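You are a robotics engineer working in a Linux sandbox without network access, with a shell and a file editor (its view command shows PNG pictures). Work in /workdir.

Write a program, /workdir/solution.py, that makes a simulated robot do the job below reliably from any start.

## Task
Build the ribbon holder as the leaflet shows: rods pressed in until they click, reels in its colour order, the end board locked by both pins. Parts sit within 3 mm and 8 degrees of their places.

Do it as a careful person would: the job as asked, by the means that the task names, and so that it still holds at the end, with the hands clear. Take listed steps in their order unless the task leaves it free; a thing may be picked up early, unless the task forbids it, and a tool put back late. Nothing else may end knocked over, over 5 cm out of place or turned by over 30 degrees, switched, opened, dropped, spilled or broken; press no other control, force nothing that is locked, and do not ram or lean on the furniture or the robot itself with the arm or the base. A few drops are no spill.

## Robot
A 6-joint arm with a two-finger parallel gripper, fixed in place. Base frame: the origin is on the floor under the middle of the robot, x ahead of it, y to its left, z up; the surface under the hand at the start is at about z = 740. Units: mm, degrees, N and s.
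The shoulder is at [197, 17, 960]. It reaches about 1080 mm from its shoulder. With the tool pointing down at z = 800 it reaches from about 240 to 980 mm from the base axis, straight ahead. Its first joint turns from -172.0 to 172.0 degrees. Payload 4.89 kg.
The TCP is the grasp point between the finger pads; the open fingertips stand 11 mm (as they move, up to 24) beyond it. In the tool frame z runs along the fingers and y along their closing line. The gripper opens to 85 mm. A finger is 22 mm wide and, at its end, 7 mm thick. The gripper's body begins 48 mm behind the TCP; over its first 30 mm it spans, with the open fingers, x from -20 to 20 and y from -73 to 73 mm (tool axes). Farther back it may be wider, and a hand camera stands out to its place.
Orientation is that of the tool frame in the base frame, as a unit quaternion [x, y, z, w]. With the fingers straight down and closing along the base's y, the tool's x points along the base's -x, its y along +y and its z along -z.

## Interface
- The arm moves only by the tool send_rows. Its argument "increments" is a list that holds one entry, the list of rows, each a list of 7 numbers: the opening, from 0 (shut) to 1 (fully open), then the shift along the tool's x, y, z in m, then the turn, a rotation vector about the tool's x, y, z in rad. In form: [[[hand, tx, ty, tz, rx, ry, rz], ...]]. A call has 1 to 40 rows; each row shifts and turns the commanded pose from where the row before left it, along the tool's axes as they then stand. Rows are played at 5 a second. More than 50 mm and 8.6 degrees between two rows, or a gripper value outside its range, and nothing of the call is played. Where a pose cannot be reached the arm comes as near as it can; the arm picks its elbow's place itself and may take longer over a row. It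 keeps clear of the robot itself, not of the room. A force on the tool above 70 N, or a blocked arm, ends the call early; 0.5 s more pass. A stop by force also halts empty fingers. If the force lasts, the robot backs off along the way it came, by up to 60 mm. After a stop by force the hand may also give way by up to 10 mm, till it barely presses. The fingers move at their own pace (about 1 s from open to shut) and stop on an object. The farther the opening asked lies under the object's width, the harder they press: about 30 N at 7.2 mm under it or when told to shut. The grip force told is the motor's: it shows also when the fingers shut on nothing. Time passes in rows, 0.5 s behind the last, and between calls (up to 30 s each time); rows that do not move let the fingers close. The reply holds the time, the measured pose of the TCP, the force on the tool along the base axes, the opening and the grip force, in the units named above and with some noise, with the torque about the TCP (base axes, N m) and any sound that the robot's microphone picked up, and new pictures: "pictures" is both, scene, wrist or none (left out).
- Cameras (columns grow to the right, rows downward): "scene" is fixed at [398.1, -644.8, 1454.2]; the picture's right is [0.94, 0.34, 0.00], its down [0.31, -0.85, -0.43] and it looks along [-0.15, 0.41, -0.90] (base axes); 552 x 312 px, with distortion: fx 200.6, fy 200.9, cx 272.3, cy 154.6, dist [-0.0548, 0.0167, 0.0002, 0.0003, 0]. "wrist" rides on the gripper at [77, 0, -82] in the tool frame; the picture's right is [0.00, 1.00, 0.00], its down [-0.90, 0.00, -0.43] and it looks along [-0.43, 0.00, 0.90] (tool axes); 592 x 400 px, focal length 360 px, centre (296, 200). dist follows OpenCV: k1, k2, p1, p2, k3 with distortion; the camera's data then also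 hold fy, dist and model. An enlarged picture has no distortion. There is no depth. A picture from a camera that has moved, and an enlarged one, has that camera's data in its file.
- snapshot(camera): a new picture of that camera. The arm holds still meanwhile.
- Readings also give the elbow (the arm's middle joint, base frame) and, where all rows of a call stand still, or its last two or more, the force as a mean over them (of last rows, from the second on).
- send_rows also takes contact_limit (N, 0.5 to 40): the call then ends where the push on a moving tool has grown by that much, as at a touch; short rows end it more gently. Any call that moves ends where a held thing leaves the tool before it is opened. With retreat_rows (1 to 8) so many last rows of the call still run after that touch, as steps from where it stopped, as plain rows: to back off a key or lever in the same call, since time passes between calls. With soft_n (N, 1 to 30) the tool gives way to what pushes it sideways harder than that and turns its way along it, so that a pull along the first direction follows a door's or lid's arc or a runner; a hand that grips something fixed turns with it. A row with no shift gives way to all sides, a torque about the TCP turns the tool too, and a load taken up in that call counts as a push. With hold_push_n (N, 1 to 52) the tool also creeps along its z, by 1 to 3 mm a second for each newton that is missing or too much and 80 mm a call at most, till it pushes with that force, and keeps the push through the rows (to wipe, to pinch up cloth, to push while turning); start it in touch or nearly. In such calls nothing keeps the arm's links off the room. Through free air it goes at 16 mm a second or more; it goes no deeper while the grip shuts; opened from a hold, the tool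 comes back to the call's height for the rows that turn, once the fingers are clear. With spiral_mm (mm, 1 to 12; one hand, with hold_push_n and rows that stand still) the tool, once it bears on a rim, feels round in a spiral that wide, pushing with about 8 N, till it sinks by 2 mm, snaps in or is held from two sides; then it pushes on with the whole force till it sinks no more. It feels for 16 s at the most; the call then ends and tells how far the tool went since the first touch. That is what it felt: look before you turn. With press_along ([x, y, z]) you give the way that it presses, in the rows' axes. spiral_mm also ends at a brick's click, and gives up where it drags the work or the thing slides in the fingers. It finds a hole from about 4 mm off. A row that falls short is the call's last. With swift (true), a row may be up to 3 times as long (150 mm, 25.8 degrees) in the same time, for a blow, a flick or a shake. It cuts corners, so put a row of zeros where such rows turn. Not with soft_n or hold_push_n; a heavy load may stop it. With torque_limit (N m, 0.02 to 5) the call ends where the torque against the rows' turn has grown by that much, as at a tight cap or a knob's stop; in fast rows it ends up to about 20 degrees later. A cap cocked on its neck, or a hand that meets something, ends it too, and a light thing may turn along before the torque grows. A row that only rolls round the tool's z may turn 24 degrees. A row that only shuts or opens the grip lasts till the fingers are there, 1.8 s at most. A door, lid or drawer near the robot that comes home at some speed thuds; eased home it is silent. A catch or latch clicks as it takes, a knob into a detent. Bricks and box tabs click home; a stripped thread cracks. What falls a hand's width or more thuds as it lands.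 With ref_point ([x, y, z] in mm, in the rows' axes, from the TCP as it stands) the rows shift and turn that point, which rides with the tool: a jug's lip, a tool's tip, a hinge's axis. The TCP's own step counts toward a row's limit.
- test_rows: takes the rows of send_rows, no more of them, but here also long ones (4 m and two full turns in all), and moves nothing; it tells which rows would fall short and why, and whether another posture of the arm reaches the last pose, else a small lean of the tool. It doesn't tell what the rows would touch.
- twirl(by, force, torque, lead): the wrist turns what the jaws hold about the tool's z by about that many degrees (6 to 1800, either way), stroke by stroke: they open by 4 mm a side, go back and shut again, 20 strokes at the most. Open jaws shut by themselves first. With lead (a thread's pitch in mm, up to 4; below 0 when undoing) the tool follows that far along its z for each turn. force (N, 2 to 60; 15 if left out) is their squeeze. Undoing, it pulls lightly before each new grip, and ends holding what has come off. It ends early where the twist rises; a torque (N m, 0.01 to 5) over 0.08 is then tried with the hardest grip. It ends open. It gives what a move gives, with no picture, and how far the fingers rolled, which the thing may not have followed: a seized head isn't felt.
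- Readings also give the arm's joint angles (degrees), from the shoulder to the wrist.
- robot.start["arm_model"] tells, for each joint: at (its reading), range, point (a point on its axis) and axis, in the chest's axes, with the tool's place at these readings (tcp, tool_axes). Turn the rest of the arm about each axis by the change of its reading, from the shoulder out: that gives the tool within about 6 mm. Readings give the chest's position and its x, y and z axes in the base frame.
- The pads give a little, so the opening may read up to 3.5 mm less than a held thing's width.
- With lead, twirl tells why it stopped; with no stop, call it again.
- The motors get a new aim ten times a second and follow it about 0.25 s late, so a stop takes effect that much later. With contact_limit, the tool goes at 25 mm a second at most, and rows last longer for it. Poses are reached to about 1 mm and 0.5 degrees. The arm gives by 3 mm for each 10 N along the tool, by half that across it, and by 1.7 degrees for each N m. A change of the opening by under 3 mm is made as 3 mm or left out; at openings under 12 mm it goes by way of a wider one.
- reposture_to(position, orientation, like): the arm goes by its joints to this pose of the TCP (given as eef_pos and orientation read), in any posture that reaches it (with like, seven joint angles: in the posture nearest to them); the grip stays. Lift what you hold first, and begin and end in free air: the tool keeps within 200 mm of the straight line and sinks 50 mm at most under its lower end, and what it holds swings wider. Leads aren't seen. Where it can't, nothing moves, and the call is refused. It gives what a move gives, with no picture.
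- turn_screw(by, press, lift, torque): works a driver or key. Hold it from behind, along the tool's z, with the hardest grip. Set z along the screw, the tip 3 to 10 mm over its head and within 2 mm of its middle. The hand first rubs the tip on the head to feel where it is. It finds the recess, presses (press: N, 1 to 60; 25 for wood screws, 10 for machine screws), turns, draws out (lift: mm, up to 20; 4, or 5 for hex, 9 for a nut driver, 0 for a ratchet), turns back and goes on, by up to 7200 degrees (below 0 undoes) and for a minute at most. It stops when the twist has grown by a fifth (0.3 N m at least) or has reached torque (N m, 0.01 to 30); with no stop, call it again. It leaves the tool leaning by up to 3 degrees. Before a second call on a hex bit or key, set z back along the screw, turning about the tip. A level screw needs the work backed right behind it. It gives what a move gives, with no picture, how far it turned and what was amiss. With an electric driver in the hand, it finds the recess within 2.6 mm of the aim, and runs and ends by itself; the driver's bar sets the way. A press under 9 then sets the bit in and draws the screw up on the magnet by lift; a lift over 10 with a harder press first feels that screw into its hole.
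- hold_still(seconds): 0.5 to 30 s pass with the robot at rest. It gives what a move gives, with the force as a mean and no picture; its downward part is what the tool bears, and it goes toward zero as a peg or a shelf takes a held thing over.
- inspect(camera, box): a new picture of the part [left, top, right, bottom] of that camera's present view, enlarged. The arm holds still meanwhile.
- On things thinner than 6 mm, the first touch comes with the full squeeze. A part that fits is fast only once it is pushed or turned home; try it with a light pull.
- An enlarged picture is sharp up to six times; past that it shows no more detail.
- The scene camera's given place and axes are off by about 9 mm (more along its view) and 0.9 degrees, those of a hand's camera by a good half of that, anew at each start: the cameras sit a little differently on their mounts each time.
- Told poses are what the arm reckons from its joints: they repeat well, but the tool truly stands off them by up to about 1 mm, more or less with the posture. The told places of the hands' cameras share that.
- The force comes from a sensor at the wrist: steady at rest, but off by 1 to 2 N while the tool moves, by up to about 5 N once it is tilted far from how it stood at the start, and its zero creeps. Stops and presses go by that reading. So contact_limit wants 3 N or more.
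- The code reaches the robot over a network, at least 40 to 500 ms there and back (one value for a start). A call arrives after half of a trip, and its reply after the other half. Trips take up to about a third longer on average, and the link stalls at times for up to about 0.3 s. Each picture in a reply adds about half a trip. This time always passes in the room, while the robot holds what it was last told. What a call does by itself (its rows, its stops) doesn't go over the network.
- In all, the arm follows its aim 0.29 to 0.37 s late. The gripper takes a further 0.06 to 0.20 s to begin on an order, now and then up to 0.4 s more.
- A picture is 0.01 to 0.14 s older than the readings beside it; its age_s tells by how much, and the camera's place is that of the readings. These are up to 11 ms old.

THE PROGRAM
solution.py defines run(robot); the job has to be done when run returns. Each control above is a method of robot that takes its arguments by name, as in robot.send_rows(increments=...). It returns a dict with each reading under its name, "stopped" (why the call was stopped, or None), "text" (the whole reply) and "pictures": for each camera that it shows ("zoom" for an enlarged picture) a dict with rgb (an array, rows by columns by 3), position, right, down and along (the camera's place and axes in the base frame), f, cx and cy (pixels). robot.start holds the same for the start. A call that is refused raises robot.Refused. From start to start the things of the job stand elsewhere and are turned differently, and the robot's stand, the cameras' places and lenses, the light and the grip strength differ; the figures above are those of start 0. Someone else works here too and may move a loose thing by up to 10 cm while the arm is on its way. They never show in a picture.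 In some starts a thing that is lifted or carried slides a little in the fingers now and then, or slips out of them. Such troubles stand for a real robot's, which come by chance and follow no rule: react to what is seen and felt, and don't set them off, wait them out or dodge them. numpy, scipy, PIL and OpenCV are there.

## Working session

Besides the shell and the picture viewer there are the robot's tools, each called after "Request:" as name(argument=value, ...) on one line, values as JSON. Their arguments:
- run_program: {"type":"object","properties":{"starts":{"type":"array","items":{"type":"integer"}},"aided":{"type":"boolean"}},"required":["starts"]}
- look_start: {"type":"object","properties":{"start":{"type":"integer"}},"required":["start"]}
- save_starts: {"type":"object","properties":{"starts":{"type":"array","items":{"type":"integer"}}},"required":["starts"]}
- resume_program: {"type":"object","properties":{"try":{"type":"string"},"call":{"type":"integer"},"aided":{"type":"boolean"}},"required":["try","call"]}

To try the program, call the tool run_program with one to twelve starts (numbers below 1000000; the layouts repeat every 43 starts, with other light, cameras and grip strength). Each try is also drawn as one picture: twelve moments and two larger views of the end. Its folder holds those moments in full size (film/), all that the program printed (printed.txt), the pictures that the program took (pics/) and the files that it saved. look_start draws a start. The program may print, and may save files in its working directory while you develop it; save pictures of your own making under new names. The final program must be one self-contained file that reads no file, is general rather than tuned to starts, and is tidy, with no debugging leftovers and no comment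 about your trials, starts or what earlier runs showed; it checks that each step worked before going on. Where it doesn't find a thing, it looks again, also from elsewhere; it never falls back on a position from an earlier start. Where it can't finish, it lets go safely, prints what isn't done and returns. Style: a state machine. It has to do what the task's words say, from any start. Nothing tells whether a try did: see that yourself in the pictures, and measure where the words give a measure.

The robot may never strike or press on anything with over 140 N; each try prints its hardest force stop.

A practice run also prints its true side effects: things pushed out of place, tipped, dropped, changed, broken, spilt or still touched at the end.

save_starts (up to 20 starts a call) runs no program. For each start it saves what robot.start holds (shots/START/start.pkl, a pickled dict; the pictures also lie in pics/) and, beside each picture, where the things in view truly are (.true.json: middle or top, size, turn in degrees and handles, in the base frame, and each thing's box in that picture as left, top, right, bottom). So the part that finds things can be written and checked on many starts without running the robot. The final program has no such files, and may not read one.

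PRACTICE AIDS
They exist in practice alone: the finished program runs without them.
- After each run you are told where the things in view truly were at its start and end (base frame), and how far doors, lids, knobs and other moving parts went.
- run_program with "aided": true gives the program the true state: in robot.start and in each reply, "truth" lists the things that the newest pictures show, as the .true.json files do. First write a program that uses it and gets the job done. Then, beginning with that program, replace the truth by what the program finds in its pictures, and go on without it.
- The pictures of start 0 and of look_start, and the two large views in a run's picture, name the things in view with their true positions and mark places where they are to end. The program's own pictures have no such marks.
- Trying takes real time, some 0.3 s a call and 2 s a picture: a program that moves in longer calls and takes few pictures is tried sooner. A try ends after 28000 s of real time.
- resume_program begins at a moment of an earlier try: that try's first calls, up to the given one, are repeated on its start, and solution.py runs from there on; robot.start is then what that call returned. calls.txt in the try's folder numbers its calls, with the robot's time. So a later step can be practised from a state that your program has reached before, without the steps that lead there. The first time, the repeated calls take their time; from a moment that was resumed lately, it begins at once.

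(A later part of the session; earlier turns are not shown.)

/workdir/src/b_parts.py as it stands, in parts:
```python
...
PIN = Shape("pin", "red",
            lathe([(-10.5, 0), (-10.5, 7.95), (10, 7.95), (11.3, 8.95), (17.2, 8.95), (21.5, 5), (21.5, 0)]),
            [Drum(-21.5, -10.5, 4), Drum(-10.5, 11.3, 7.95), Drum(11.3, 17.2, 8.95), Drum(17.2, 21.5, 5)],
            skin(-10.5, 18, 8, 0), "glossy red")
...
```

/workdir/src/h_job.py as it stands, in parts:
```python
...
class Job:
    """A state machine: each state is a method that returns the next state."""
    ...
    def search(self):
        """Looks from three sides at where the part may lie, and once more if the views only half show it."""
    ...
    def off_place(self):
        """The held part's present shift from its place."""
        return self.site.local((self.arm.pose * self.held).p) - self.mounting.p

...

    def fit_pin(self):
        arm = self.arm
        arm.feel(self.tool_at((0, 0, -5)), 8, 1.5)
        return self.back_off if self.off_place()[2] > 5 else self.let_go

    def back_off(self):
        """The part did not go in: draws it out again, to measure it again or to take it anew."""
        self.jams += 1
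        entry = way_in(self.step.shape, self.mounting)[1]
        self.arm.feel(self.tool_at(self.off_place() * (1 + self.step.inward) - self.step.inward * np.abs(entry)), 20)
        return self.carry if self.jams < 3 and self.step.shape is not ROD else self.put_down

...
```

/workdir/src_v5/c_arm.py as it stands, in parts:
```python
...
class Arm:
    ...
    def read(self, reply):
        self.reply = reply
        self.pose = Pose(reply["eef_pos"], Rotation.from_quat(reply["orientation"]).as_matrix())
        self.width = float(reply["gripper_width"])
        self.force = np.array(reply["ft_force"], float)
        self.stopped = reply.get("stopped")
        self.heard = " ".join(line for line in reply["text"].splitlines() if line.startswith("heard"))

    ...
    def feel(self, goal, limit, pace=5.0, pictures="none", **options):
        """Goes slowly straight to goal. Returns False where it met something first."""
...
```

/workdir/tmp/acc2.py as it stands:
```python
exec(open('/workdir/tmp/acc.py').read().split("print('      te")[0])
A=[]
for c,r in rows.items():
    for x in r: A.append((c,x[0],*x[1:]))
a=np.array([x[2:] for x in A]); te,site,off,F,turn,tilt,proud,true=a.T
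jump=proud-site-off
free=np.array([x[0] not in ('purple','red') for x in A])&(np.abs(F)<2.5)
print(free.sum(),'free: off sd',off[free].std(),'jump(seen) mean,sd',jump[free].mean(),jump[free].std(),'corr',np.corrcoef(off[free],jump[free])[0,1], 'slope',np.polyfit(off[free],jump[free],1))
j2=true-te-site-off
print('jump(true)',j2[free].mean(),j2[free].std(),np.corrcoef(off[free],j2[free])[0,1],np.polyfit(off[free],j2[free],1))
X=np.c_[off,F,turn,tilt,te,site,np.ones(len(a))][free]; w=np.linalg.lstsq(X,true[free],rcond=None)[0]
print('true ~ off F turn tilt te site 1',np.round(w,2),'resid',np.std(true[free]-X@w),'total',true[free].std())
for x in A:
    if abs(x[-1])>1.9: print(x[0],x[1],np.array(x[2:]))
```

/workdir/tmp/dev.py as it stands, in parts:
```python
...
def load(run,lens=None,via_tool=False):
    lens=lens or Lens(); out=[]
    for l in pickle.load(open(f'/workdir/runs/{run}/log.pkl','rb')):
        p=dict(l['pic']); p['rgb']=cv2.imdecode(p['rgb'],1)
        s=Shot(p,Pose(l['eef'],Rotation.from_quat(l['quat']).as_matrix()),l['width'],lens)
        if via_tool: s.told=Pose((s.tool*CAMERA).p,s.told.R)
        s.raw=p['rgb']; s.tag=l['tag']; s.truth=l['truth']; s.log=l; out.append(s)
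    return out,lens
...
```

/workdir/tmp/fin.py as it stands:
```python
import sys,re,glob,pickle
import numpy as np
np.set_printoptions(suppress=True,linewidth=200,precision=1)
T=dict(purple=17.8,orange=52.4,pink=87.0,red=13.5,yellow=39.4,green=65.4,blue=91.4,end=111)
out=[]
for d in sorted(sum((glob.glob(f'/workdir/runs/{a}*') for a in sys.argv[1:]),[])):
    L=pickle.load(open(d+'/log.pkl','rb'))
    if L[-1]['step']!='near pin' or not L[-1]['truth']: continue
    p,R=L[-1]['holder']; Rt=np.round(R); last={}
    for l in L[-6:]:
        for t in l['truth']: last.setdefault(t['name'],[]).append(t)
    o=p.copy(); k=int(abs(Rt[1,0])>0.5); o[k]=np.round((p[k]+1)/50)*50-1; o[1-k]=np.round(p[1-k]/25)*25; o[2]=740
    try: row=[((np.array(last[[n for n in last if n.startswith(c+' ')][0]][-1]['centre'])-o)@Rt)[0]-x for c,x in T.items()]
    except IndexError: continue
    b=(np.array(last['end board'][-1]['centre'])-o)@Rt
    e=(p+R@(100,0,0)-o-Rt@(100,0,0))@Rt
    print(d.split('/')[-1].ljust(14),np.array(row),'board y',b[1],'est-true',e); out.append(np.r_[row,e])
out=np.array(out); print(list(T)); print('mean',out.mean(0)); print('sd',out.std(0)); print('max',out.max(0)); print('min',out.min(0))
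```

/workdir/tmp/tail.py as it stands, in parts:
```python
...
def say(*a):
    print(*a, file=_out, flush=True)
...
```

Request:
run_program(starts=[150,151,152,153,154,155,156,169,170,171,172,157], aided=true)

```text
start 150: the program ran to its end; ended at 605 s after 299 calls; force stops 0; side effects: none; picture: runs/034_start150/film.png
truly, at the start (base frame, mm): locking pin middle [286.0, -665.0, 761.0], turned -108.0 degrees; locking pin middle [122.0, -661.0, 766.0], turned -172.0 degrees; end board middle [30.0, -616.0, 791.0], turned -172.0 degrees; red ribbon reel middle [761.0, -582.0, 776.0], turned 95.0 degrees; yellow ribbon reel middle [643.0, -517.0, 776.0], turned 95.0 degrees; green ribbon reel middle [820.0, -569.0, 776.0], turned 95.0 degrees; blue ribbon reel middle [714.0, -502.0, 776.0], turned 95.0 degrees; purple ribbon reel middle [642.0, -607.0, 776.0], turned 95.0 degrees; orange ribbon reel middle [784.0, -487.0, 776.0], turned 95.0 degrees; pink ribbon reel middle [704.0, -594.0, 776.0], turned 95.0 degrees; holder rod middle [120.0, -548.0, 771.0], turned 7.0 degrees; holder rod middle [127.0, -600.0, 771.0], turned 7.0 degrees; rod rest middle [101.0, -606.0, 755.0], turned -172.0 degrees; ribbon holder leaflet middle [448.0, -810.0, 873.0], turned -175.0 degrees
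truly, at the end (base frame, mm): locking pin middle [372.0, -637.0, 764.0], turned -108.0 degrees; locking pin middle [372.0, -513.0, 764.0], turned -172.0 degrees; end board middle [388.0, -574.0, 790.0], turned 180.0 degrees; red ribbon reel middle [486.0, -537.0, 791.0], turned -89.0 degrees; yellow ribbon reel middle [460.0, -537.0, 791.0], turned -90.0 degrees; green ribbon reel middle [434.0, -537.0, 791.0], turned -89.0 degrees; blue ribbon reel middle [407.0, -537.0, 791.0], turned -89.0 degrees; purple ribbon reel middle [482.0, -613.0, 791.0], turned 90.0 degrees; orange ribbon reel middle [447.0, -613.0, 791.0], turned 89.0 degrees; pink ribbon reel middle [412.0, -613.0, 791.0], turned 87.0 degrees; holder rod middle [443.0, -537.0, 792.0], turned -89.0 degrees; holder rod middle [443.0, -613.0, 792.0], turned -51.0 degrees; ribbon holder leaflet middle [448.0, -810.0, 873.0], turned -175.0 degrees; rod rest middle [101.0, -606.0, 755.0], turned -172.0 degrees; reel cradle middle [723.0, -545.0, 748.0], turned -168.0 degrees
The ribbon holder is built.

start 151: the program ran to its end; ended at 469 s after 265 calls; force stops 0; side effects: none; picture: runs/034_start151/film.png
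truly, at the start (base frame, mm): locking pin middle [552.0, 373.0, 761.0], turned 92.0 degrees; locking pin middle [375.0, 272.0, 766.0], turned -92.0 degrees; end board middle [314.0, 190.0, 791.0], turned -92.0 degrees; red ribbon reel middle [376.0, 775.0, 776.0], turned 160.0 degrees; yellow ribbon reel middle [268.0, 694.0, 776.0], turned 160.0 degrees; green ribbon reel middle [389.0, 833.0, 776.0], turned 160.0 degrees; blue ribbon reel middle [283.0, 765.0, 776.0], turned 160.0 degrees; purple ribbon reel middle [349.0, 656.0, 776.0], turned 160.0 degrees; orange ribbon reel middle [299.0, 835.0, 776.0], turned 160.0 degrees; pink ribbon reel middle [363.0, 717.0, 776.0], turned 160.0 degrees; holder rod middle [263.0, 290.0, 771.0], turned 86.0 degrees; holder rod middle [315.0, 288.0, 771.0], turned 86.0 degrees; rod rest middle [316.0, 262.0, 755.0], turned -92.0 degrees; ribbon holder leaflet middle [742.0, 526.0, 873.0], turned -87.0 degrees
truly, at the end (base frame, mm): locking pin middle [487.0, 422.0, 764.0], turned 92.0 degrees; locking pin middle [363.0, 422.0, 764.0], turned -91.0 degrees; end board middle [424.0, 438.0, 790.0], turned -90.0 degrees; red ribbon reel middle [387.0, 536.0, 791.0], turned 117.0 degrees; yellow ribbon reel middle [387.0, 510.0, 791.0], turned 0.0 degrees; green ribbon reel middle [387.0, 483.0, 791.0], turned 145.0 degrees; blue ribbon reel middle [387.0, 457.0, 791.0], turned 41.0 degrees; purple ribbon reel middle [463.0, 532.0, 791.0], turned 180.0 degrees; orange ribbon reel middle [463.0, 497.0, 791.0], turned 179.0 degrees; pink ribbon reel middle [463.0, 462.0, 791.0], turned 179.0 degrees; holder rod middle [387.0, 493.0, 792.0], turned 151.0 degrees; holder rod middle [463.0, 493.0, 792.0], turned 176.0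 degrees; rod rest middle [316.0, 262.0, 755.0], turned -92.0 degrees; reel cradle middle [326.0, 755.0, 748.0], turned -103.0 degrees; ribbon holder leaflet middle [742.0, 526.0, 873.0], turned -87.0 degrees
The ribbon holder is built.

start 152: the program ran to its end; ended at 496 s after 268 calls; force stops 0; side effects: none; picture: runs/034_start152/film.png
truly, at the start (base frame, mm): locking pin middle [181.0, -557.0, 766.0], turned 157.0 degrees; locking pin middle [135.0, -537.0, 766.0], turned 157.0 degrees; end board middle [81.0, -450.0, 791.0], turned 157.0 degrees; red ribbon reel middle [701.0, -562.0, 776.0], turned 80.0 degrees; yellow ribbon reel middle [603.0, -469.0, 776.0], turned 80.0 degrees; green ribbon reel middle [761.0, -565.0, 776.0], turned 80.0 degrees; blue ribbon reel middle [675.0, -473.0, 776.0], turned 80.0 degrees; purple ribbon reel middle [579.0, -556.0, 776.0], turned 80.0 degrees; orange ribbon reel middle [747.0, -476.0, 776.0], turned 80.0 degrees; pink ribbon reel middle [642.0, -559.0, 776.0], turned 80.0 degrees; holder rod middle [193.0, -440.0, 771.0], turned -24.0 degrees; holder rod middle [172.0, -488.0, 771.0], turned -24.0 degrees; rod rest middle [147.0, -479.0, 755.0], turned 157.0 degrees; ribbon holder leaflet middle [490.0, -796.0, 873.0], turned -175.0 degrees
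truly, at the end (base frame, mm): locking pin middle [372.0, -463.0, 764.0], turned 157.0 degrees; locking pin middle [372.0, -587.0, 764.0], turned 157.0 degrees; end board middle [387.0, -524.0, 790.0], turned 0.0 degrees; red ribbon reel middle [486.0, -487.0, 791.0], turned -90.0 degrees; yellow ribbon reel middle [459.0, -487.0, 791.0], turned -89.0 degrees; green ribbon reel middle [433.0, -487.0, 791.0], turned -89.0 degrees; blue ribbon reel middle [407.0, -487.0, 791.0], turned -89.0 degrees; purple ribbon reel middle [481.0, -563.0, 791.0], turned -86.0 degrees; orange ribbon reel middle [447.0, -563.0, 791.0], turned -84.0 degrees; pink ribbon reel middle [412.0, -563.0, 791.0], turned -66.0 degrees; holder rod middle [443.0, -487.0, 792.0], turned -88.0 degrees; holder rod middle [443.0, -563.0, 792.0], turned -87.0 degrees; rod rest middle [147.0, -479.0, 755.0], turned 157.0 degrees; ribbon holder leaflet middle [490.0, -796.0, 873.0], turned -175.0 degrees; reel cradle middle [673.0, -517.0, 748.0], turned 177.0 degrees
The ribbon holder is built.

start 153: the program ran to its end; ended at 596 s after 285 calls; force stops 0; side effects: none; picture: runs/034_start153/film.png
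truly, at the start (base frame, mm): locking pin middle [500.0, 313.0, 761.0], turned -105.0 degrees; locking pin middle [623.0, 225.0, 761.0], turned -5.0 degrees; end board middle [331.0, 68.0, 791.0], turned -104.0 degrees; red ribbon reel middle [495.0, 782.0, 776.0], turned 177.0 degrees; yellow ribbon reel middle [414.0, 674.0, 776.0], turned 177.0 degrees; green ribbon reel middle [490.0, 842.0, 776.0], turned 177.0 degrees; blue ribbon reel middle [409.0, 746.0, 776.0], turned 177.0 degrees; purple ribbon reel middle [503.0, 661.0, 776.0], turned 177.0 degrees; orange ribbon reel middle [404.0, 818.0, 776.0], turned 177.0 degrees; pink ribbon reel middle [499.0, 723.0, 776.0], turned 177.0 degrees; holder rod middle [302.0, 176.0, 771.0], turned 74.0 degrees; holder rod middle [352.0, 164.0, 771.0], turned 74.0 degrees; rod rest middle [348.0, 138.0, 755.0], turned -104.0 degrees; ribbon holder leaflet middle [672.0, 538.0, 873.0], turned -93.0 degrees
truly, at the end (base frame, mm): locking pin middle [487.0, 422.0, 764.0], turned -105.0 degrees; locking pin middle [363.0, 422.0, 764.0], turned -5.0 degrees; end board middle [425.0, 438.0, 790.0], turned 90.0 degrees; red ribbon reel middle [386.0, 536.0, 791.0], turned 2.0 degrees; yellow ribbon reel middle [386.0, 510.0, 791.0], turned 2.0 degrees; green ribbon reel middle [387.0, 484.0, 791.0], turned 1.0 degrees; blue ribbon reel middle [387.0, 458.0, 791.0], turned 2.0 degrees; purple ribbon reel middle [463.0, 532.0, 791.0], turned 180.0 degrees; orange ribbon reel middle [463.0, 496.0, 791.0], turned 175.0 degrees; pink ribbon reel middle [463.0, 461.0, 791.0], turned 176.0 degrees; holder rod middle [387.0, 494.0, 792.0], turned 2.0 degrees; holder rod middle [463.0, 494.0, 792.0], turned 175.0 degrees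; rod rest middle [348.0, 138.0, 755.0], turned -104.0 degrees; ribbon holder leaflet middle [672.0, 538.0, 873.0], turned -93.0 degrees; reel cradle middle [453.0, 749.0, 748.0], turned -86.0 degrees
The ribbon holder is built.

start 154: the program ran to its end; ended at 557 s after 287 calls; force stops 0; side effects: none; picture: runs/034_start154/film.png
truly, at the start (base frame, mm): locking pin middle [328.0, -600.0, 761.0], turned -33.0 degrees; locking pin middle [209.0, -561.0, 761.0], turned 96.0 degrees; end board middle [111.0, -354.0, 791.0], turned 161.0 degrees; red ribbon reel middle [728.0, -417.0, 776.0], turned 69.0 degrees; yellow ribbon reel middle [649.0, -308.0, 776.0], turned 69.0 degrees; green ribbon reel middle [787.0, -431.0, 776.0], turned 69.0 degrees; blue ribbon reel middle [719.0, -325.0, 776.0], turned 69.0 degrees; purple ribbon reel middle [609.0, -389.0, 776.0], turned 69.0 degrees; orange ribbon reel middle [789.0, -341.0, 776.0], turned 69.0 degrees; pink ribbon reel middle [671.0, -404.0, 776.0], turned 69.0 degrees; holder rod middle [222.0, -334.0, 771.0], turned -21.0 degrees; holder rod middle [205.0, -384.0, 771.0], turned -21.0 degrees; reel cradle middle [709.0, -367.0, 748.0], turned 167.0 degrees
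truly, at the end (base frame, mm): locking pin middle [372.0, -413.0, 764.0], turned -32.0 degrees; locking pin middle [372.0, -537.0, 764.0], turned 95.0 degrees; end board middle [387.0, -476.0, 790.0], turned 0.0 degrees; red ribbon reel middle [486.0, -437.0, 791.0], turned -90.0 degrees; yellow ribbon reel middle [460.0, -437.0, 791.0], turned -90.0 degrees; green ribbon reel middle [434.0, -437.0, 791.0], turned -89.0 degrees; blue ribbon reel middle [408.0, -437.0, 791.0], turned -89.0 degrees; purple ribbon reel middle [482.0, -513.0, 791.0], turned 89.0 degrees; orange ribbon reel middle [447.0, -513.0, 791.0], turned 89.0 degrees; pink ribbon reel middle [412.0, -513.0, 791.0], turned 90.0 degrees; holder rod middle [443.0, -437.0, 792.0], turned -89.0 degrees; holder rod middle [443.0, -513.0, 792.0], turned -88.0 degrees; rod rest middle [180.0, -377.0, 755.0], turned 161.0 degrees; ribbon holder leaflet middle [427.0, -783.0, 873.0], turned -171.0 degrees; reel cradle middle [709.0, -367.0, 748.0], turned 167.0 degrees
The ribbon holder is built.

start 155: the program ran to its end; ended at 524 s after 263 calls; force stops 0; side effects: none; picture: runs/034_start155/film.png
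truly, at the start (base frame, mm): locking pin middle [629.0, 260.0, 761.0], turned 26.0 degrees; locking pin middle [467.0, 185.0, 766.0], turned -80.0 degrees; end board middle [424.0, 92.0, 791.0], turned -80.0 degrees; red ribbon reel middle [425.0, 808.0, 776.0], turned -165.0 degrees; yellow ribbon reel middle [384.0, 680.0, 776.0], turned -165.0 degrees; green ribbon reel middle [402.0, 863.0, 776.0], turned -165.0 degrees; blue ribbon reel middle [356.0, 746.0, 776.0], turned -165.0 degrees; purple ribbon reel middle [473.0, 696.0, 776.0], turned -165.0 degrees; orange ribbon reel middle [328.0, 812.0, 776.0], turned -165.0 degrees; pink ribbon reel middle [448.0, 754.0, 776.0], turned -165.0 degrees; holder rod middle [354.0, 180.0, 771.0], turned 98.0 degrees; holder rod middle [406.0, 189.0, 771.0], turned 98.0 degrees; reel cradle middle [397.0, 763.0, 748.0], turned -67.0 degrees
truly, at the end (base frame, mm): locking pin middle [487.0, 422.0, 764.0], turned -4.0 degrees; locking pin middle [363.0, 422.0, 764.0], turned -80.0 degrees; end board middle [424.0, 438.0, 790.0], turned -90.0 degrees; red ribbon reel middle [387.0, 536.0, 791.0], turned 0.0 degrees; yellow ribbon reel middle [387.0, 511.0, 791.0], turned 0.0 degrees; green ribbon reel middle [387.0, 484.0, 791.0], turned 0.0 degrees; blue ribbon reel middle [387.0, 458.0, 791.0], turned 1.0 degrees; purple ribbon reel middle [463.0, 532.0, 791.0], turned 164.0 degrees; orange ribbon reel middle [463.0, 498.0, 791.0], turned 179.0 degrees; pink ribbon reel middle [463.0, 463.0, 791.0], turned 170.0 degrees; holder rod middle [387.0, 493.0, 792.0], turned 179.0 degrees; holder rod middle [463.0, 493.0, 792.0], turned 165.0 degrees; rod rest middle [412.0, 163.0, 755.0], turned -80.0 degrees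; ribbon holder leaflet middle [662.0, 511.0, 873.0], turned -93.0 degrees; reel cradle middle [397.0, 763.0, 748.0], turned -67.0 degrees
The ribbon holder is built.

start 156: the program ran to its end; ended at 492 s after 272 calls; force stops 0; side effects: none; picture: runs/034_start156/film.png
truly, at the start (base frame, mm): locking pin middle [316.0, -651.0, 761.0], turned 79.0 degrees; locking pin middle [165.0, -585.0, 761.0], turned -61.0 degrees; end board middle [92.0, -431.0, 791.0], turned 173.0 degrees; red ribbon reel middle [738.0, -465.0, 776.0], turned 104.0 degrees; yellow ribbon reel middle [611.0, -420.0, 776.0], turned 104.0 degrees; green ribbon reel middle [794.0, -443.0, 776.0], turned 104.0 degrees; blue ribbon reel middle [678.0, -394.0, 776.0], turned 104.0 degrees; purple ribbon reel middle [625.0, -510.0, 776.0], turned 104.0 degrees; orange ribbon reel middle [745.0, -368.0, 776.0], turned 104.0 degrees; pink ribbon reel middle [683.0, -487.0, 776.0], turned 104.0 degrees; holder rod middle [196.0, -389.0, 771.0], turned -9.0 degrees; holder rod middle [190.0, -440.0, 771.0], turned -9.0 degrees
truly, at the end (base frame, mm): locking pin middle [372.0, -463.0, 764.0], turned 80.0 degrees; locking pin middle [372.0, -587.0, 764.0], turned -61.0 degrees; end board middle [388.0, -525.0, 790.0], turned 0.0 degrees; red ribbon reel middle [486.0, -487.0, 791.0], turned -89.0 degrees; yellow ribbon reel middle [460.0, -487.0, 791.0], turned -89.0 degrees; green ribbon reel middle [433.0, -487.0, 791.0], turned -89.0 degrees; blue ribbon reel middle [407.0, -487.0, 791.0], turned -90.0 degrees; purple ribbon reel middle [482.0, -563.0, 791.0], turned 87.0 degrees; orange ribbon reel middle [446.0, -563.0, 791.0], turned 89.0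 degrees; pink ribbon reel middle [411.0, -563.0, 791.0], turned 89.0 degrees; holder rod middle [443.0, -487.0, 792.0], turned -76.0 degrees; holder rod middle [443.0, -563.0, 792.0], turned -88.0 degrees; rod rest middle [163.0, -439.0, 755.0], turned 173.0 degrees; ribbon holder leaflet middle [393.0, -826.0, 873.0], turned 169.0 degrees; reel cradle middle [694.0, -435.0, 748.0], turned -159.0 degrees
The ribbon holder is built.

start 169: the program ran to its end; ended at 526 s after 285 calls; force stops 0; side effects: none; picture: runs/034_start169/film.png
truly, at the start (base frame, mm): locking pin middle [325.0, -476.0, 761.0], turned -163.0 degrees; locking pin middle [188.0, -425.0, 766.0], turned 178.0 degrees; end board middle [106.0, -364.0, 791.0], turned 178.0 degrees; red ribbon reel middle [771.0, -507.0, 776.0], turned 65.0 degrees; yellow ribbon reel middle [701.0, -392.0, 776.0], turned 65.0 degrees; green ribbon reel middle [828.0, -525.0, 776.0], turned 65.0 degrees; blue ribbon reel middle [769.0, -414.0, 776.0], turned 65.0 degrees; purple ribbon reel middle [655.0, -470.0, 776.0], turned 65.0 degrees; orange ribbon reel middle [838.0, -436.0, 776.0], turned 65.0 degrees; pink ribbon reel middle [715.0, -489.0, 776.0], turned 65.0 degrees; holder rod middle [206.0, -313.0, 771.0], turned -3.0 degrees; holder rod middle [205.0, -365.0, 771.0], turned -3.0 degrees
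truly, at the end (base frame, mm): locking pin middle [422.0, -537.0, 764.0], turned -163.0 degrees; locking pin middle [422.0, -413.0, 764.0], turned 178.0 degrees; end board middle [438.0, -475.0, 790.0], turned 180.0 degrees; red ribbon reel middle [536.0, -437.0, 791.0], turned 71.0 degrees; yellow ribbon reel middle [510.0, -437.0, 791.0], turned 84.0 degrees; green ribbon reel middle [483.0, -437.0, 791.0], turned -89.0 degrees; blue ribbon reel middle [458.0, -437.0, 791.0], turned 84.0 degrees; purple ribbon reel middle [532.0, -513.0, 791.0], turned 89.0 degrees; orange ribbon reel middle [496.0, -513.0, 791.0], turned 87.0 degrees; pink ribbon reel middle [461.0, -513.0, 791.0], turned 90.0 degrees; holder rod middle [493.0, -437.0, 792.0], turned 85.0 degrees; holder rod middle [493.0, -513.0, 792.0], turned 85.0 degrees; rod rest middle [178.0, -366.0, 755.0], turned 178.0 degrees; ribbon holder leaflet middle [573.0, -752.0, 873.0], turned -174.0 degrees; reel cradle middle [756.0, -456.0, 748.0], turned 162.0 degrees
The ribbon holder is built.

start 170: the program ran to its end; ended at 483 s after 275 calls; force stops 0; side effects: none; picture: runs/034_start170/film.png
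truly, at the start (base frame, mm): locking pin middle [347.0, -578.0, 761.0], turned 1.0 degrees; locking pin middle [193.0, -546.0, 761.0], turned -5.0 degrees; end board middle [109.0, -422.0, 791.0], turned 179.0 degrees; red ribbon reel middle [741.0, -579.0, 776.0], turned 86.0 degrees; yellow ribbon reel middle [634.0, -497.0, 776.0], turned 86.0 degrees; green ribbon reel middle [801.0, -576.0, 776.0], turned 86.0 degrees; blue ribbon reel middle [706.0, -493.0, 776.0], turned 86.0 degrees; purple ribbon reel middle [619.0, -586.0, 776.0], turned 86.0 degrees; orange ribbon reel middle [778.0, -489.0, 776.0], turned 86.0 degrees; pink ribbon reel middle [682.0, -583.0, 776.0], turned 86.0 degrees; holder rod middle [208.0, -370.0, 771.0], turned -3.0 degrees; holder rod middle [208.0, -422.0, 771.0], turned -3.0 degrees; rod rest middle [181.0, -423.0, 755.0], turned 179.0 degrees
truly, at the end (base frame, mm): locking pin middle [422.0, -587.0, 764.0], turned 1.0 degrees; locking pin middle [422.0, -463.0, 764.0], turned -20.0 degrees; end board middle [438.0, -524.0, 790.0], turned -180.0 degrees; red ribbon reel middle [536.0, -487.0, 791.0], turned -90.0 degrees; yellow ribbon reel middle [511.0, -487.0, 791.0], turned -90.0 degrees; green ribbon reel middle [483.0, -487.0, 791.0], turned -90.0 degrees; blue ribbon reel middle [457.0, -487.0, 791.0], turned -89.0 degrees; purple ribbon reel middle [532.0, -563.0, 791.0], turned 75.0 degrees; orange ribbon reel middle [497.0, -563.0, 791.0], turned 90.0 degrees; pink ribbon reel middle [462.0, -563.0, 791.0], turned 78.0 degrees; holder rod middle [493.0, -487.0, 792.0], turned 89.0 degrees; holder rod middle [493.0, -563.0, 792.0], turned 75.0 degrees; rod rest middle [181.0, -423.0, 755.0], turned 179.0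 degrees; reel cradle middle [709.0, -537.0, 748.0], turned -177.0 degrees; ribbon holder leaflet middle [352.0, -806.0, 873.0], turned -175.0 degrees
The ribbon holder is built.

start 171: the program ran to its end; ended at 516 s after 265 calls; force stops 0; side effects: none; picture: runs/034_start171/film.png
truly, at the start (base frame, mm): locking pin middle [480.0, 311.0, 761.0], turned 113.0 degrees; locking pin middle [394.0, 334.0, 766.0], turned -100.0 degrees; end board middle [323.0, 261.0, 791.0], turned -100.0 degrees; red ribbon reel middle [362.0, 823.0, 776.0], turned -173.0 degrees; yellow ribbon reel middle [303.0, 702.0, 776.0], turned -173.0 degrees; green ribbon reel middle [347.0, 881.0, 776.0], turned -173.0 degrees; blue ribbon reel middle [285.0, 772.0, 776.0], turned -173.0 degrees; purple ribbon reel middle [393.0, 705.0, 776.0], turned -173.0 degrees; orange ribbon reel middle [266.0, 842.0, 776.0], turned -173.0 degrees; pink ribbon reel middle [377.0, 766.0, 776.0], turned -173.0 degrees; holder rod middle [286.0, 367.0, 771.0], turned 79.0 degrees; holder rod middle [338.0, 359.0, 771.0], turned 79.0 degrees; rod rest middle [335.0, 332.0, 755.0], turned -100.0 degrees; reel cradle middle [327.0, 783.0, 748.0], turned -75.0 degrees
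truly, at the end (base frame, mm): locking pin middle [363.0, 472.0, 764.0], turned 113.0 degrees; locking pin middle [487.0, 472.0, 764.0], turned -100.0 degrees; end board middle [424.0, 487.0, 790.0], turned -90.0 degrees; red ribbon reel middle [387.0, 586.0, 791.0], turned 5.0 degrees; yellow ribbon reel middle [387.0, 559.0, 791.0], turned 4.0 degrees; green ribbon reel middle [387.0, 533.0, 791.0], turned 0.0 degrees; blue ribbon reel middle [387.0, 506.0, 791.0], turned 4.0 degrees; purple ribbon reel middle [463.0, 582.0, 791.0], turned 174.0 degrees; orange ribbon reel middle [463.0, 547.0, 791.0], turned 179.0 degrees; pink ribbon reel middle [463.0, 512.0, 791.0], turned 179.0 degrees; holder rod middle [387.0, 543.0, 792.0], turned 4.0 degrees; holder rod middle [463.0, 543.0, 792.0], turned 172.0 degrees; rod rest middle [335.0, 332.0, 755.0], turned -100.0 degrees; reel cradle middle [327.0, 783.0, 748.0], turned -75.0 degrees; ribbon holder leaflet middle [700.0, 618.0, 873.0], turned -86.0 degrees
The ribbon holder is built.

start 172: the program ran to its end; ended at 480 s after 304 calls; force stops 0; side effects: none; picture: runs/034_start172/film.png
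truly, at the start (base frame, mm): locking pin middle [241.0, -489.0, 761.0], turned -150.0 degrees; locking pin middle [248.0, -654.0, 761.0], turned -146.0 degrees; end board middle [-2.0, -504.0, 791.0], turned 178.0 degrees; red ribbon reel middle [672.0, -581.0, 776.0], turned 63.0 degrees; yellow ribbon reel middle [605.0, -464.0, 776.0], turned 63.0 degrees; green ribbon reel middle [729.0, -601.0, 776.0], turned 63.0 degrees; blue ribbon reel middle [673.0, -488.0, 776.0], turned 63.0 degrees; purple ribbon reel middle [557.0, -541.0, 776.0], turned 63.0 degrees; orange ribbon reel middle [741.0, -512.0, 776.0], turned 63.0 degrees; pink ribbon reel middle [616.0, -562.0, 776.0], turned 63.0 degrees; holder rod middle [98.0, -453.0, 771.0], turned -4.0 degrees; holder rod middle [96.0, -505.0, 771.0], turned -4.0 degrees
truly, at the end (base frame, mm): locking pin middle [322.0, -513.0, 764.0], turned -150.0 degrees; locking pin middle [322.0, -637.0, 764.0], turned -146.0 degrees; end board middle [338.0, -576.0, 790.0], turned -180.0 degrees; red ribbon reel middle [436.0, -537.0, 791.0], turned -90.0 degrees; yellow ribbon reel middle [409.0, -537.0, 791.0], turned -89.0 degrees; green ribbon reel middle [383.0, -537.0, 791.0], turned -89.0 degrees; blue ribbon reel middle [357.0, -537.0, 791.0], turned -89.0 degrees; purple ribbon reel middle [430.0, -613.0, 791.0], turned 90.0 degrees; orange ribbon reel middle [396.0, -613.0, 791.0], turned 90.0 degrees; pink ribbon reel middle [361.0, -613.0, 791.0], turned 88.0 degrees; holder rod middle [393.0, -537.0, 792.0], turned 77.0 degrees; holder rod middle [393.0, -613.0, 792.0], turned -87.0 degrees; rod rest middle [70.0, -506.0, 755.0], turned 178.0 degrees; ribbon holder leaflet middle [289.0, -874.0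, 873.0], turned 179.0 degrees; reel cradle middle [658.0, -530.0, 748.0], turned 161.0 degrees
The ribbon holder is built.

start 157: the program ran to its end; ended at 454 s after 267 calls; force stops 0; side effects: none; picture: runs/034_start157/film.png
truly, at the start (base frame, mm): locking pin middle [458.0, 410.0, 761.0], turned 66.0 degrees; locking pin middle [500.0, 215.0, 766.0], turned -95.0 degrees; end board middle [436.0, 136.0, 791.0], turned -95.0 degrees; red ribbon reel middle [506.0, 841.0, 776.0], turned 160.0 degrees; yellow ribbon reel middle [398.0, 760.0, 776.0], turned 160.0 degrees; green ribbon reel middle [518.0, 900.0, 776.0], turned 160.0 degrees; blue ribbon reel middle [414.0, 830.0, 776.0], turned 160.0 degrees; purple ribbon reel middle [480.0, 722.0, 776.0], turned 160.0 degrees; orange ribbon reel middle [429.0, 901.0, 776.0], turned 160.0 degrees; pink ribbon reel middle [493.0, 783.0, 776.0], turned 160.0 degrees; holder rod middle [390.0, 239.0, 771.0], turned 84.0 degrees; holder rod middle [442.0, 234.0, 771.0], turned 84.0 degrees; rod rest middle [442.0, 208.0, 755.0], turned -95.0 degrees
truly, at the end (base frame, mm): locking pin middle [487.0, 472.0, 764.0], turned 66.0 degrees; locking pin middle [363.0, 472.0, 764.0], turned -94.0 degrees; end board middle [425.0, 488.0, 790.0], turned 90.0 degrees; red ribbon reel middle [387.0, 586.0, 791.0], turned 178.0 degrees; yellow ribbon reel middle [387.0, 560.0, 791.0], turned 0.0 degrees; green ribbon reel middle [387.0, 534.0, 791.0], turned 0.0 degrees; blue ribbon reel middle [387.0, 508.0, 791.0], turned 0.0 degrees; purple ribbon reel middle [463.0, 582.0, 791.0], turned 11.0 degrees; orange ribbon reel middle [463.0, 547.0, 791.0], turned 37.0 degrees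; pink ribbon reel middle [463.0, 512.0, 791.0], turned 11.0 degrees; holder rod middle [387.0, 543.0, 792.0], turned 178.0 degrees; holder rod middle [463.0, 543.0, 792.0], turned 10.0 degrees; rod rest middle [442.0, 208.0, 755.0], turned -95.0 degrees; ribbon holder leaflet middle [742.0, 450.0, 873.0], turned -83.0 degrees; reel cradle middle [457.0, 821.0, 748.0], turned -102.0 degrees
The ribbon holder is built.
```

```bash
cd /workdir; python3 tmp/fin.py 034; python3 tmp/acc2.py 034; python3 odd.py 034 | cut -c1-230
```

```text
034_start150   [-0.8 -0.4  0.  -0.5 -0.4 -0.4  0.6  0. ] board y -1.0 est-true [ 0.4  0.6 -0.3]
034_start151   [-0.8 -0.4  0.  -0.5 -0.4  0.6  0.6  0. ] board y -1.0 est-true [-0.5  0.4 -1.1]
034_start152   [ 0.2 -0.4  0.  -0.5  0.6  0.6  0.6  1. ] board y -1.0 est-true [-0.1  0.7 -0.8]
034_start153   [-0.8  0.6  1.  -0.5 -0.4 -0.4 -0.4  0. ] board y 0.0 est-true [ 0.1  0.4 -0.4]
034_start154   [-0.8 -0.4  0.  -0.5 -0.4 -0.4 -0.4  1. ] board y 1.0 est-true [ 0.6  0.5 -0.3]
034_start155   [-0.8 -1.4 -1.  -0.5 -1.4 -0.4 -0.4  0. ] board y -1.0 est-true [ 0.2 -0.5 -0.9]
034_start156   [-0.8  0.6  1.  -0.5 -0.4  0.6  0.6  0. ] board y 0.0 est-true [ 1.3  0.1 -0.7]
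034_start157   [-0.8 -0.4  0.  -0.5 -0.4 -0.4 -0.4  0. ] board y 0.0 est-true [ 0.6  1.  -1.6]
034_start169   [-0.8  0.6  1.  -0.5 -0.4  0.6 -0.4  0. ] board y 0.0 est-true [-0.1 -0.3 -0.6]
034_start170   [-0.8 -0.4  0.  -0.5 -1.4  0.6  0.6  0. ] board y -1.0 est-true [-0.   0.4 -1.1]
034_start171   [-0.8 -0.4  0.  -0.5  0.6  0.6  1.6  1. ] board y -1.0 est-true [ 0.9 -0.1 -0.5]
034_start172   [ 1.2  0.6  1.  -0.5  0.6  0.6  0.6  0. ] board y 1.0 est-true [1.  0.4 0.1]
['purple', 'orange', 'pink', 'red', 'yellow', 'green', 'blue', 'end']
mean [-0.6 -0.1  0.2 -0.5 -0.3  0.2  0.3  0.2  0.4  0.3 -0.7]
sd [0.6 0.6 0.6 0.  0.6 0.5 0.6 0.4 0.5 0.4 0.4]
max [ 1.2  0.6  1.  -0.5  0.6  0.6  1.6  1.   1.3  1.   0.1]
min [-0.8 -1.4 -1.  -0.5 -1.4 -0.4 -0.4  0.  -0.5 -0.5 -1.6]
59 free: off sd 0.3331273901779268 jump(seen) mean,sd 0.36101694915254245 0.6947788208359678 corr -0.01853100062780313 slope [-0.   0.4]
jump(true) 0.3220338983050847 0.6923474675335047 -0.07834515998551503 [-0.2  0.3]
true ~ off F turn tilt te site 1 [ 0.9  0.1 -0.1 -0.1  0.7  1.1  0.3] resid 0.6596362371331105 total 0.8611570685399683
purple 034_start152 [-0.  -0.7  3.5  5.8  0.   5.   2.6  2.8]
yellow 034_start157 [-0.6 -1.1 -0.3  1.   0.   0.  -1.5 -2.5]
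green 034_start154 [-0.3 -0.6 -0.3  1.1  0.6  0.   3.6  3. ]
blue 034_start157 [-0.9 -1.1 -0.5  0.4  0.5  1.  -1.6 -2.1]
== 034_start150 cpu 27.13889 [605s c299] report 
   [125s c71] carry purple reel | EXC Slipped stopped in row 19: the held thing left the tool; the commanded pose is now the measured one
   [130s c73] after_slip purple reel
   [135s c75] search purple reel
   [135s c75] search purple reel | discover reel purple (array([269.7,  21.6,  17.3]), 3, array([ 0.2,  0.2, 57.3])) true-est [-0.1 -0.1 -0.1] tilt 180
   [366s c185] carry green reel | measure 0.57 shift [-0.6 -0.6 -0.3] turn [ 0.  -3.3  0. ] holder [-0.8  0.3  0.1] w 53.5 true-est [ 0.5 -1.2 -0.3] tilt 95
   [563s c279] back_off near pin
   [575s c286] back_off near pin
== 034_start151 cpu 21.84256 [469s c265] report 
== 034_start152 cpu 22.42169 [496s c268] report 
   [112s c68] carry purple reel | measure 0.57 shift [-1.5 -0.1 -0.2] turn [-0.1  4.  -0.4] holder [-0.5 -0.9  0. ] w 53.8 true-est [-0.5 -0.7 -0.8] tilt 91
   [139s c81] press purple reel
== 034_start153 cpu 23.64523 [596s c285] report 
   [422s c209] take end board | EXC Slipped stopped in row 6: the held thing left the tool; the commanded pose is now the measured one
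   [430s c213] after_slip end board
   [436s c215] search end board
   [436s c215] search end board | discover board white (array([482.2, -93.6,  51.5]), 3, array([-55.7,  13.5,   0.1])) true-est [-0.9 -0.4 -0.1] tilt 0
== 034_start154 cpu 27.63329 [557s c287] report 
   [44s c26] search far rod
   [44s c26] search far rod | discover rod pale wood (array([293.6, -91.1,  29.7]), 3, array([ 54.3, -18.4,  -0.2])) true-est [ 0.1 -0.   1.1] tilt 90
   [98s c54] search near rod
   [98s c54] search near rod | discover rod pale wood (array([ 282.1, -141.9,   30.3]), 3, array([ 54.3, -18.3,   0. ])) true-est [-5.2  0.8  0.4] tilt 90
   [373s c195] press green reel
== 034_start155 cpu 21.38118 [524s c263] report 
== 034_start156 cpu 25.34413 [492s c272] report 
   [18s c14] survey  | discover reel pink None
   [178s c106] search pink reel
   [178s c106] search pink reel | discover reel pink (array([-184.1,  -38.9,   34.2]), 3, array([53.3, 20.9,  2.2])) true-est [-1.2  0.   1.4] tilt 90
== 034_start157 cpu 21.41087 [454s c267] report 
   [179s c113] carry pink reel | measure 0.37 shift [-0.4 -0.1  0.4] turn [ 0.1  0.4 -0. ] holder [-0.2 -1.   0.1] w 53.6 true-est [-1.3  0.1  0.8] tilt 90
== 034_start169 cpu 26.39252 [526s c285] report 
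   [18s c14] survey  | discover reel pink None
   [181s c106] search pink reel
   [181s c106] search pink reel | discover reel pink (array([-166.3,   14.2,   35.9]), 3, array([ 54.5, -17.6,   0. ])) true-est [0.4 0.2 0.5] tilt 90
   [211s c120] carry pink reel | measure 0.49 shift [-0.5  0.3  0.9] turn [0.1 1.1 0.3] holder [-0.2  0.1 -0.2] w 53.6 true-est [ 0.9 -0.3  0.9] tilt 90
== 034_start170 cpu 27.26051 [483s c275] report 
   [16s c14] survey  | discover reel purple None
   [98s c64] search purple reel
   [98s c64] search purple reel | discover reel purple (array([-69.9,  63. ,  34.8]), 3, array([-57.2,  -3.2,  -0.1])) true-est [ 0.4 -0.4  1.3] tilt 90
== 034_start171 cpu 23.75086 [516s c265] report 
   [206s c111] carry pink reel | measure 0.49 shift [-0.2  0.2  0.4] turn [0.2 1.3 0.4] holder [-0.5 -0.5  0.2] w 53.4 true-est [0.  0.3 0.1] tilt 90
== 034_start172 cpu 27.34048 [480s c304] report 
   [17s c14] survey  | discover reel pink None
   [113s c72] carry purple reel | measure 0.62 shift [ 0.   0.1 -1.5] turn [-0.1  4.5 -0.1] holder [-0.7 -0.2 -0.1] w 53.5 true-est [-1.6 -0.6 -1.4] tilt 90
   [173s c104] search pink reel
   [173s c104] search pink reel | discover reel pink (array([-168.1,  -13. ,   35.2]), 3, array([ 54.2, -18.7,   0.1])) true-est [-0.  -0.2 -0.1] tilt 90
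```

```bash
cd /workdir && sed -n '/locate near pin/,$p' runs/034_start150/trace.txt | cut -c1-220; echo; sed -n '/locate far pin/,/next_step/p' runs/032_start139/trace.txt | cut -c1-220; grep -l "back_off .* pin" runs/0[23]*/trace.txt
```

```text
[533s c265] locate near pin
     confirm True pin [376.7  89.3  19.8] moved [3.7 0.3] axis [-0.2 -0.1 57.3] true-est [-0.2 -3.7  6.4] tilt 0
[537s c267] approach near pin
     confirm True pin [377.1  85.9  26.6] moved [7.6 0.3] axis [-0.5 -0.1 57.3] true-est [-0.5 -0.4 -0.4] tilt 0
     confirm True pin [376.9  85.8  26.6] moved [0.2 0.1] axis [-0.5 -0.2 57.3] true-est [-0.4 -0.2 -0.3] tilt 0
     grasp mounts 17 34 tcp [386.3  85.7  52.6] z [-2.   0.  -9.8] y [-0. 10.  0.]
[544s c270] take near pin
     rows 10 lim 5 tcp [386.2  85.9  52.7] off None F [ 0.4 -0.2  1.1] w 34.0  []
     rows 6 lim 20 tcp [385.9  86.5  74.6] off [249.8  25.7  24.1] F [-0.2 -0.   0.4] w 17.6  []
[552s c274] carry near pin
     measure 0.68 shift [-1.1 -0.5  0.9] turn [ 1.  -0.7  0.2] holder [-0.  -0.3 -0. ] w 17.6 true-est [-1.3  0.2  0.9] tilt 1
[560s c278] fit_pin near pin
     rows 16 lim 8 tcp [135.6 -62.5  61. ] off [-0.  -0.1  9.3] F [ 0.5 -0.8  0.9] w 17.6 stopped in row 9: the force on the tool changed by as much as was aske []
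[563s c279] back_off near pin
     rows 3 lim 20 tcp [135.7 -62.4  68. ] off [ 0.1 -0.  16.3] F [-0.2 -0.5  0.8] w 17.6  []
[564s c280] carry near pin
     measure 0.74 shift [-0.2 -0.1  0.3] turn [ 0.2 -0.   0.1] holder [-0.2 -0.5 -0. ] w 17.6 true-est [-0.9  0.1  0.6] tilt 1
[573s c285] fit_pin near pin
     rows 15 lim 8 tcp [135.3 -62.3  61.4] off [-0.1  0.1  9.4] F [ 0.3 -0.5  1.8] w 17.6 stopped in row 8: the force on the tool changed by as much as was aske []
[575s c286] back_off near pin
     rows 3 lim 20 tcp [135.2 -62.5  68.1] off [-0.2 -0.1 16.1] F [-0.1 -0.6  0.5] w 17.6  []
[577s c287] carry near pin
     measure 0.73 shift [ 0.4  0.  -0.2] turn [-0.5  0.8 -0.2] holder [-0.1 -0.8  0. ] w 17.6 true-est [-1.   0.3  0.1] tilt 1
[585s c292] fit_pin near pin
     rows 16 lim 8 tcp [135.8 -62.6  51.8] off [ 0.4  0.1 -0.1] F [ 0.3 -1.4  1.3] w 17.6 stopped in row 15: the force on the tool changed by as much as was ask []
[589s c293] let_go near pin
[594s c296] check near pin
     proud -0.9 true-est [-0.4 -0.6 -0.3] tilt 0
[601s c298] next_step near pin
[601s c298] finish 
     rows 13 lim 10 tcp [133.7 -61.8 200.3] off None F [ 0.  -0.5 -0.1] w 25.2  []
[605s c299] report 
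cpu 27.138890783

[420s c234] locate far pin
     confirm True pin [362.3   3.6  28.6] moved [5.7 0.3] axis [-0.1 -0.5 57.3] true-est [-0.7  1.5 -0.3] tilt 0
[424s c236] approach far pin
     confirm True pin [360.5   4.4  28.6] moved [2.  0.8] axis [-0.8 -0.2 57.3] true-est [ 1.2  0.7 -0.3] tilt 0
     grasp mounts 17 34 tcp [370.7   4.3  50. ] z [-2.9  0.  -9.6] y [-0. 10.  0.]
[428s c238] take far pin
     rows 10 lim 5 tcp [370.8   4.1  49.2] off None F [-1.5  0.   1.2] w 34.4  []
     rows 6 lim 20 tcp [371.1   4.4  71.8] off [250.    6.4   0.7] F [-1.4  0.2  0.9] w 17.6  []
[436s c242] carry far pin
     measure 0.69 shift [ 0.5 -0.5  0.5] turn [ 0.1 -0.6 -0. ] holder [-0.4 -0.4 -0.1] w 17.6 true-est [ 1.1  0.5 -0.8] tilt 1
[444s c247] fit_pin far pin
     rows 15 lim 8 tcp [137.9  61.8  56.5] off [-0.4 -0.2 11.5] F [-1.8 -0.6  2. ] w 17.6 stopped in row 7: the force on the tool changed by as much as was aske []
[446s c248] back_off far pin
     rows 2 lim 20 tcp [137.5  61.8  60.8] off [-0.6 -0.1 15.6] F [-1.4  0.3  1.1] w 17.6  []
[447s c249] carry far pin
     measure 0.69 shift [-0.3 -0.  -0.1] turn [-0.1 -0.2 -0. ] holder [-0.1 -0.5  0.1] w 17.6 true-est [ 1.1  0.2 -0.3] tilt 1
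[452s c252] fit_pin far pin
     rows 16 lim 8 tcp [138.3  61.9  56.8] off [ 0.3 -0.2 11.5] F [-1.7 -0.6  1.8] w 17.6 stopped in row 8: the force on the tool changed by as much as was aske []
[455s c253] back_off far pin
     rows 2 lim 20 tcp [138.2  62.   60.9] off [-0.  -0.1 15.7] F [-1.6  0.5  0.5] w 17.6  []
[456s c254] carry far pin
     measure 0.68 shift [ 0.2  0.2 -0.2] turn [-0.2 -0.1 -0. ] holder [-0.2 -0.7 -0. ] w 17.6 true-est [ 1.2  1.  -1. ] tilt 2
[461s c257] fit_pin far pin
     rows 16 lim 8 tcp [138.5  60.6  47.2] off [ 0.1 -1.1  2.3] F [-1.7 -1.3  1.8] w 17.6 stopped in row 14: the force on the tool changed by as much as was ask []
[465s c258] let_go far pin
[469s c261] check far pin
     proud -3.1 true-est [ 0.6 -1.6  0.9] tilt 0
[476s c263] next_step far pin
runs/022_start18/trace.txt
runs/025_start30/trace.txt
runs/025_start31/trace.txt
runs/031_start126/trace.txt
runs/031_start127/trace.txt
runs/032_start139/trace.txt
runs/034_start150/trace.txt
```

```bash
cd /workdir && python3 - <<'E'
p='src/h_job.py'; s=open(p).read()
old='''    def fit_pin(self):
        arm = self.arm
        arm.feel(self.tool_at((0, 0, -5)), 8, 1.5)
        return self.back_off if self.off_place()[2] > 5 else self.let_go
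'''
new='''    def fit_pin(self):
        """Lowers the pin into its hole. Where it stands on the rim, tries a little to each side."""
        arm = self.arm
        for x, y in ((0, 0), (1.1, 0), (-1.1, 0), (0, 1.1), (0, -1.1)):
            if x or y:
                arm.feel(self.tool_at((x, y, 16)), 20, 3)
            arm.feel(self.tool_at((x, y, -5)), 8, 1.5)
            if self.off_place()[2] < 5:
                return self.let_go
        return self.back_off
'''
assert old in s
open(p,'w').write(s.replace(old,new))
E
cat > tmp/pinbias.py <<'E'


# ---- development only: biases the in-hand estimate of pins
_rng = np.random.default_rng()
_tool_at = Job.tool_at
_bias = {}
def tool_at(self, shift):
    shift = np.array(shift, float)
    if self.step.shape is PIN:
        key = (self.step.name, self.step.tries)
        if key not in _bias:
            a = _rng.uniform(0, 2 * np.pi); _bias[key] = _rng.uniform(1.2, 2.0) * np.array([np.cos(a), np.sin(a), 0])
            say('   NOTE bias', key, _bias[key])
        shift += _bias[key]
    return _tool_at(self, shift)
Job.tool_at = tool_at
E
./build.sh tmp/tail.py tmp/pinbias.py
cat > tmp/leaf43.py <<'E'
import sys,glob,pickle,re,numpy as np,cv2
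sys.path.insert(0,'/workdir')
from scipy.spatial.transform import Rotation
out={}
for d in sorted(sum((glob.glob(f'/workdir/runs/{a}*') for a in ('029','031','032','033','034')),[])):
    n=int(re.search(r'start(\d+)',d)[1])%43
    L=pickle.load(open(d+'/log.pkl','rb')); best=None
    for l in L[:12]:
        for t in l['truth'] or []:
            if 'leaflet' in t['name'] and 'ribbon' in t['name']:
                p=l['pic']; c=np.array(t['centre'],float); a=np.radians(t['turn']) if 'turn' in t else None
                best=best or []; best.append((l,t))
    out[n]=best
print(len(out),[k for k,v in out.items() if not v]); print(out[0][0][1]); print({k:type(v) for k,v in out[0][0][0]['pic'].items()})
pickle.dump({k:[(l['pic'],t) for l,t in v or []] for k,v in out.items()},open('/workdir/tmp/leaf43.pkl','wb'))
E
python3 tmp/leaf43.py
```

```text
43 []
{'name': 'ribbon holder leaflet', 'centre': [289.0, -874.0, 873.0], 'size': [420.0, 193.0, 265.0], 'yaw': 179.0, 'tilt': 0, 'foot_top_z': [740.0, 1005.0]}
{'position': <class 'numpy.ndarray'>, 'right': <class 'numpy.ndarray'>, 'down': <class 'numpy.ndarray'>, 'along': <class 'numpy.ndarray'>, 'f': <class 'float'>, 'cx': <class 'float'>, 'cy': <class 'float'>, 'age_s': <class 'float'>, 'rgb': <class 'numpy.ndarray'>}
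```

```bash
cd /workdir && cat > tmp/leaf43b.py <<'E'
import pickle,numpy as np,cv2
D=pickle.load(open('/workdir/tmp/leaf43.pkl','rb'))
def rect(p,t,flip):
    a=np.radians(t['yaw']+180*flip); x=np.array([np.cos(a),np.sin(a),0]); y=np.array([-np.sin(a),np.cos(a),0]); c=np.array([*t['centre'][:2],740.])
    u,v=np.meshgrid(np.linspace(-210,210,315),np.linspace(1,0,220))
    P=c+u[...,None]*x+(-96+126*v)[...,None]*y+(265*v)[...,None]*np.array([0,0,1.])
    q=P-p['position']; z=q@p['along']; px=p['cx']+p['f']*(q@p['right'])/z; py=p['cy']+p['f']*(q@p['down'])/z
    im=cv2.imdecode(p['rgb'],1); ok=(z>0)&(px>0)&(px<591)&(py>0)&(py<399)
    n=np.cross(x,126*y+[0,0,265]); facing=-(q[110,157]@n)/np.linalg.norm(n)/np.linalg.norm(q[110,157])
    return cv2.remap(im,px.astype('f4'),py.astype('f4'),cv2.INTER_CUBIC)*ok[...,None].astype('u1'), ok.mean()*(facing>0)*(0.3+facing)/np.linalg.norm(q[110,157])**0.5*ok[30:,20:-20].mean()
ims=[]
for k in range(43):
    c=[rect(p,t,0) for p,t in D[k]]
    im=max(c,key=lambda r:r[1])[0][...,::-1].copy(); cv2.putText(im,str(k),(270,20),0,0.6,(0,0,255),2); ims.append(im)
ims+= [0*ims[0]]*5
for j in range(2):
    cv2.imwrite(f'/workdir/tmp/leaf43_{j}.png',np.vstack([np.hstack(ims[24*j+6*r:24*j+6*r+6]) for r in range(4)]))
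E
python3 tmp/leaf43b.py
```

```text
(no output)
```

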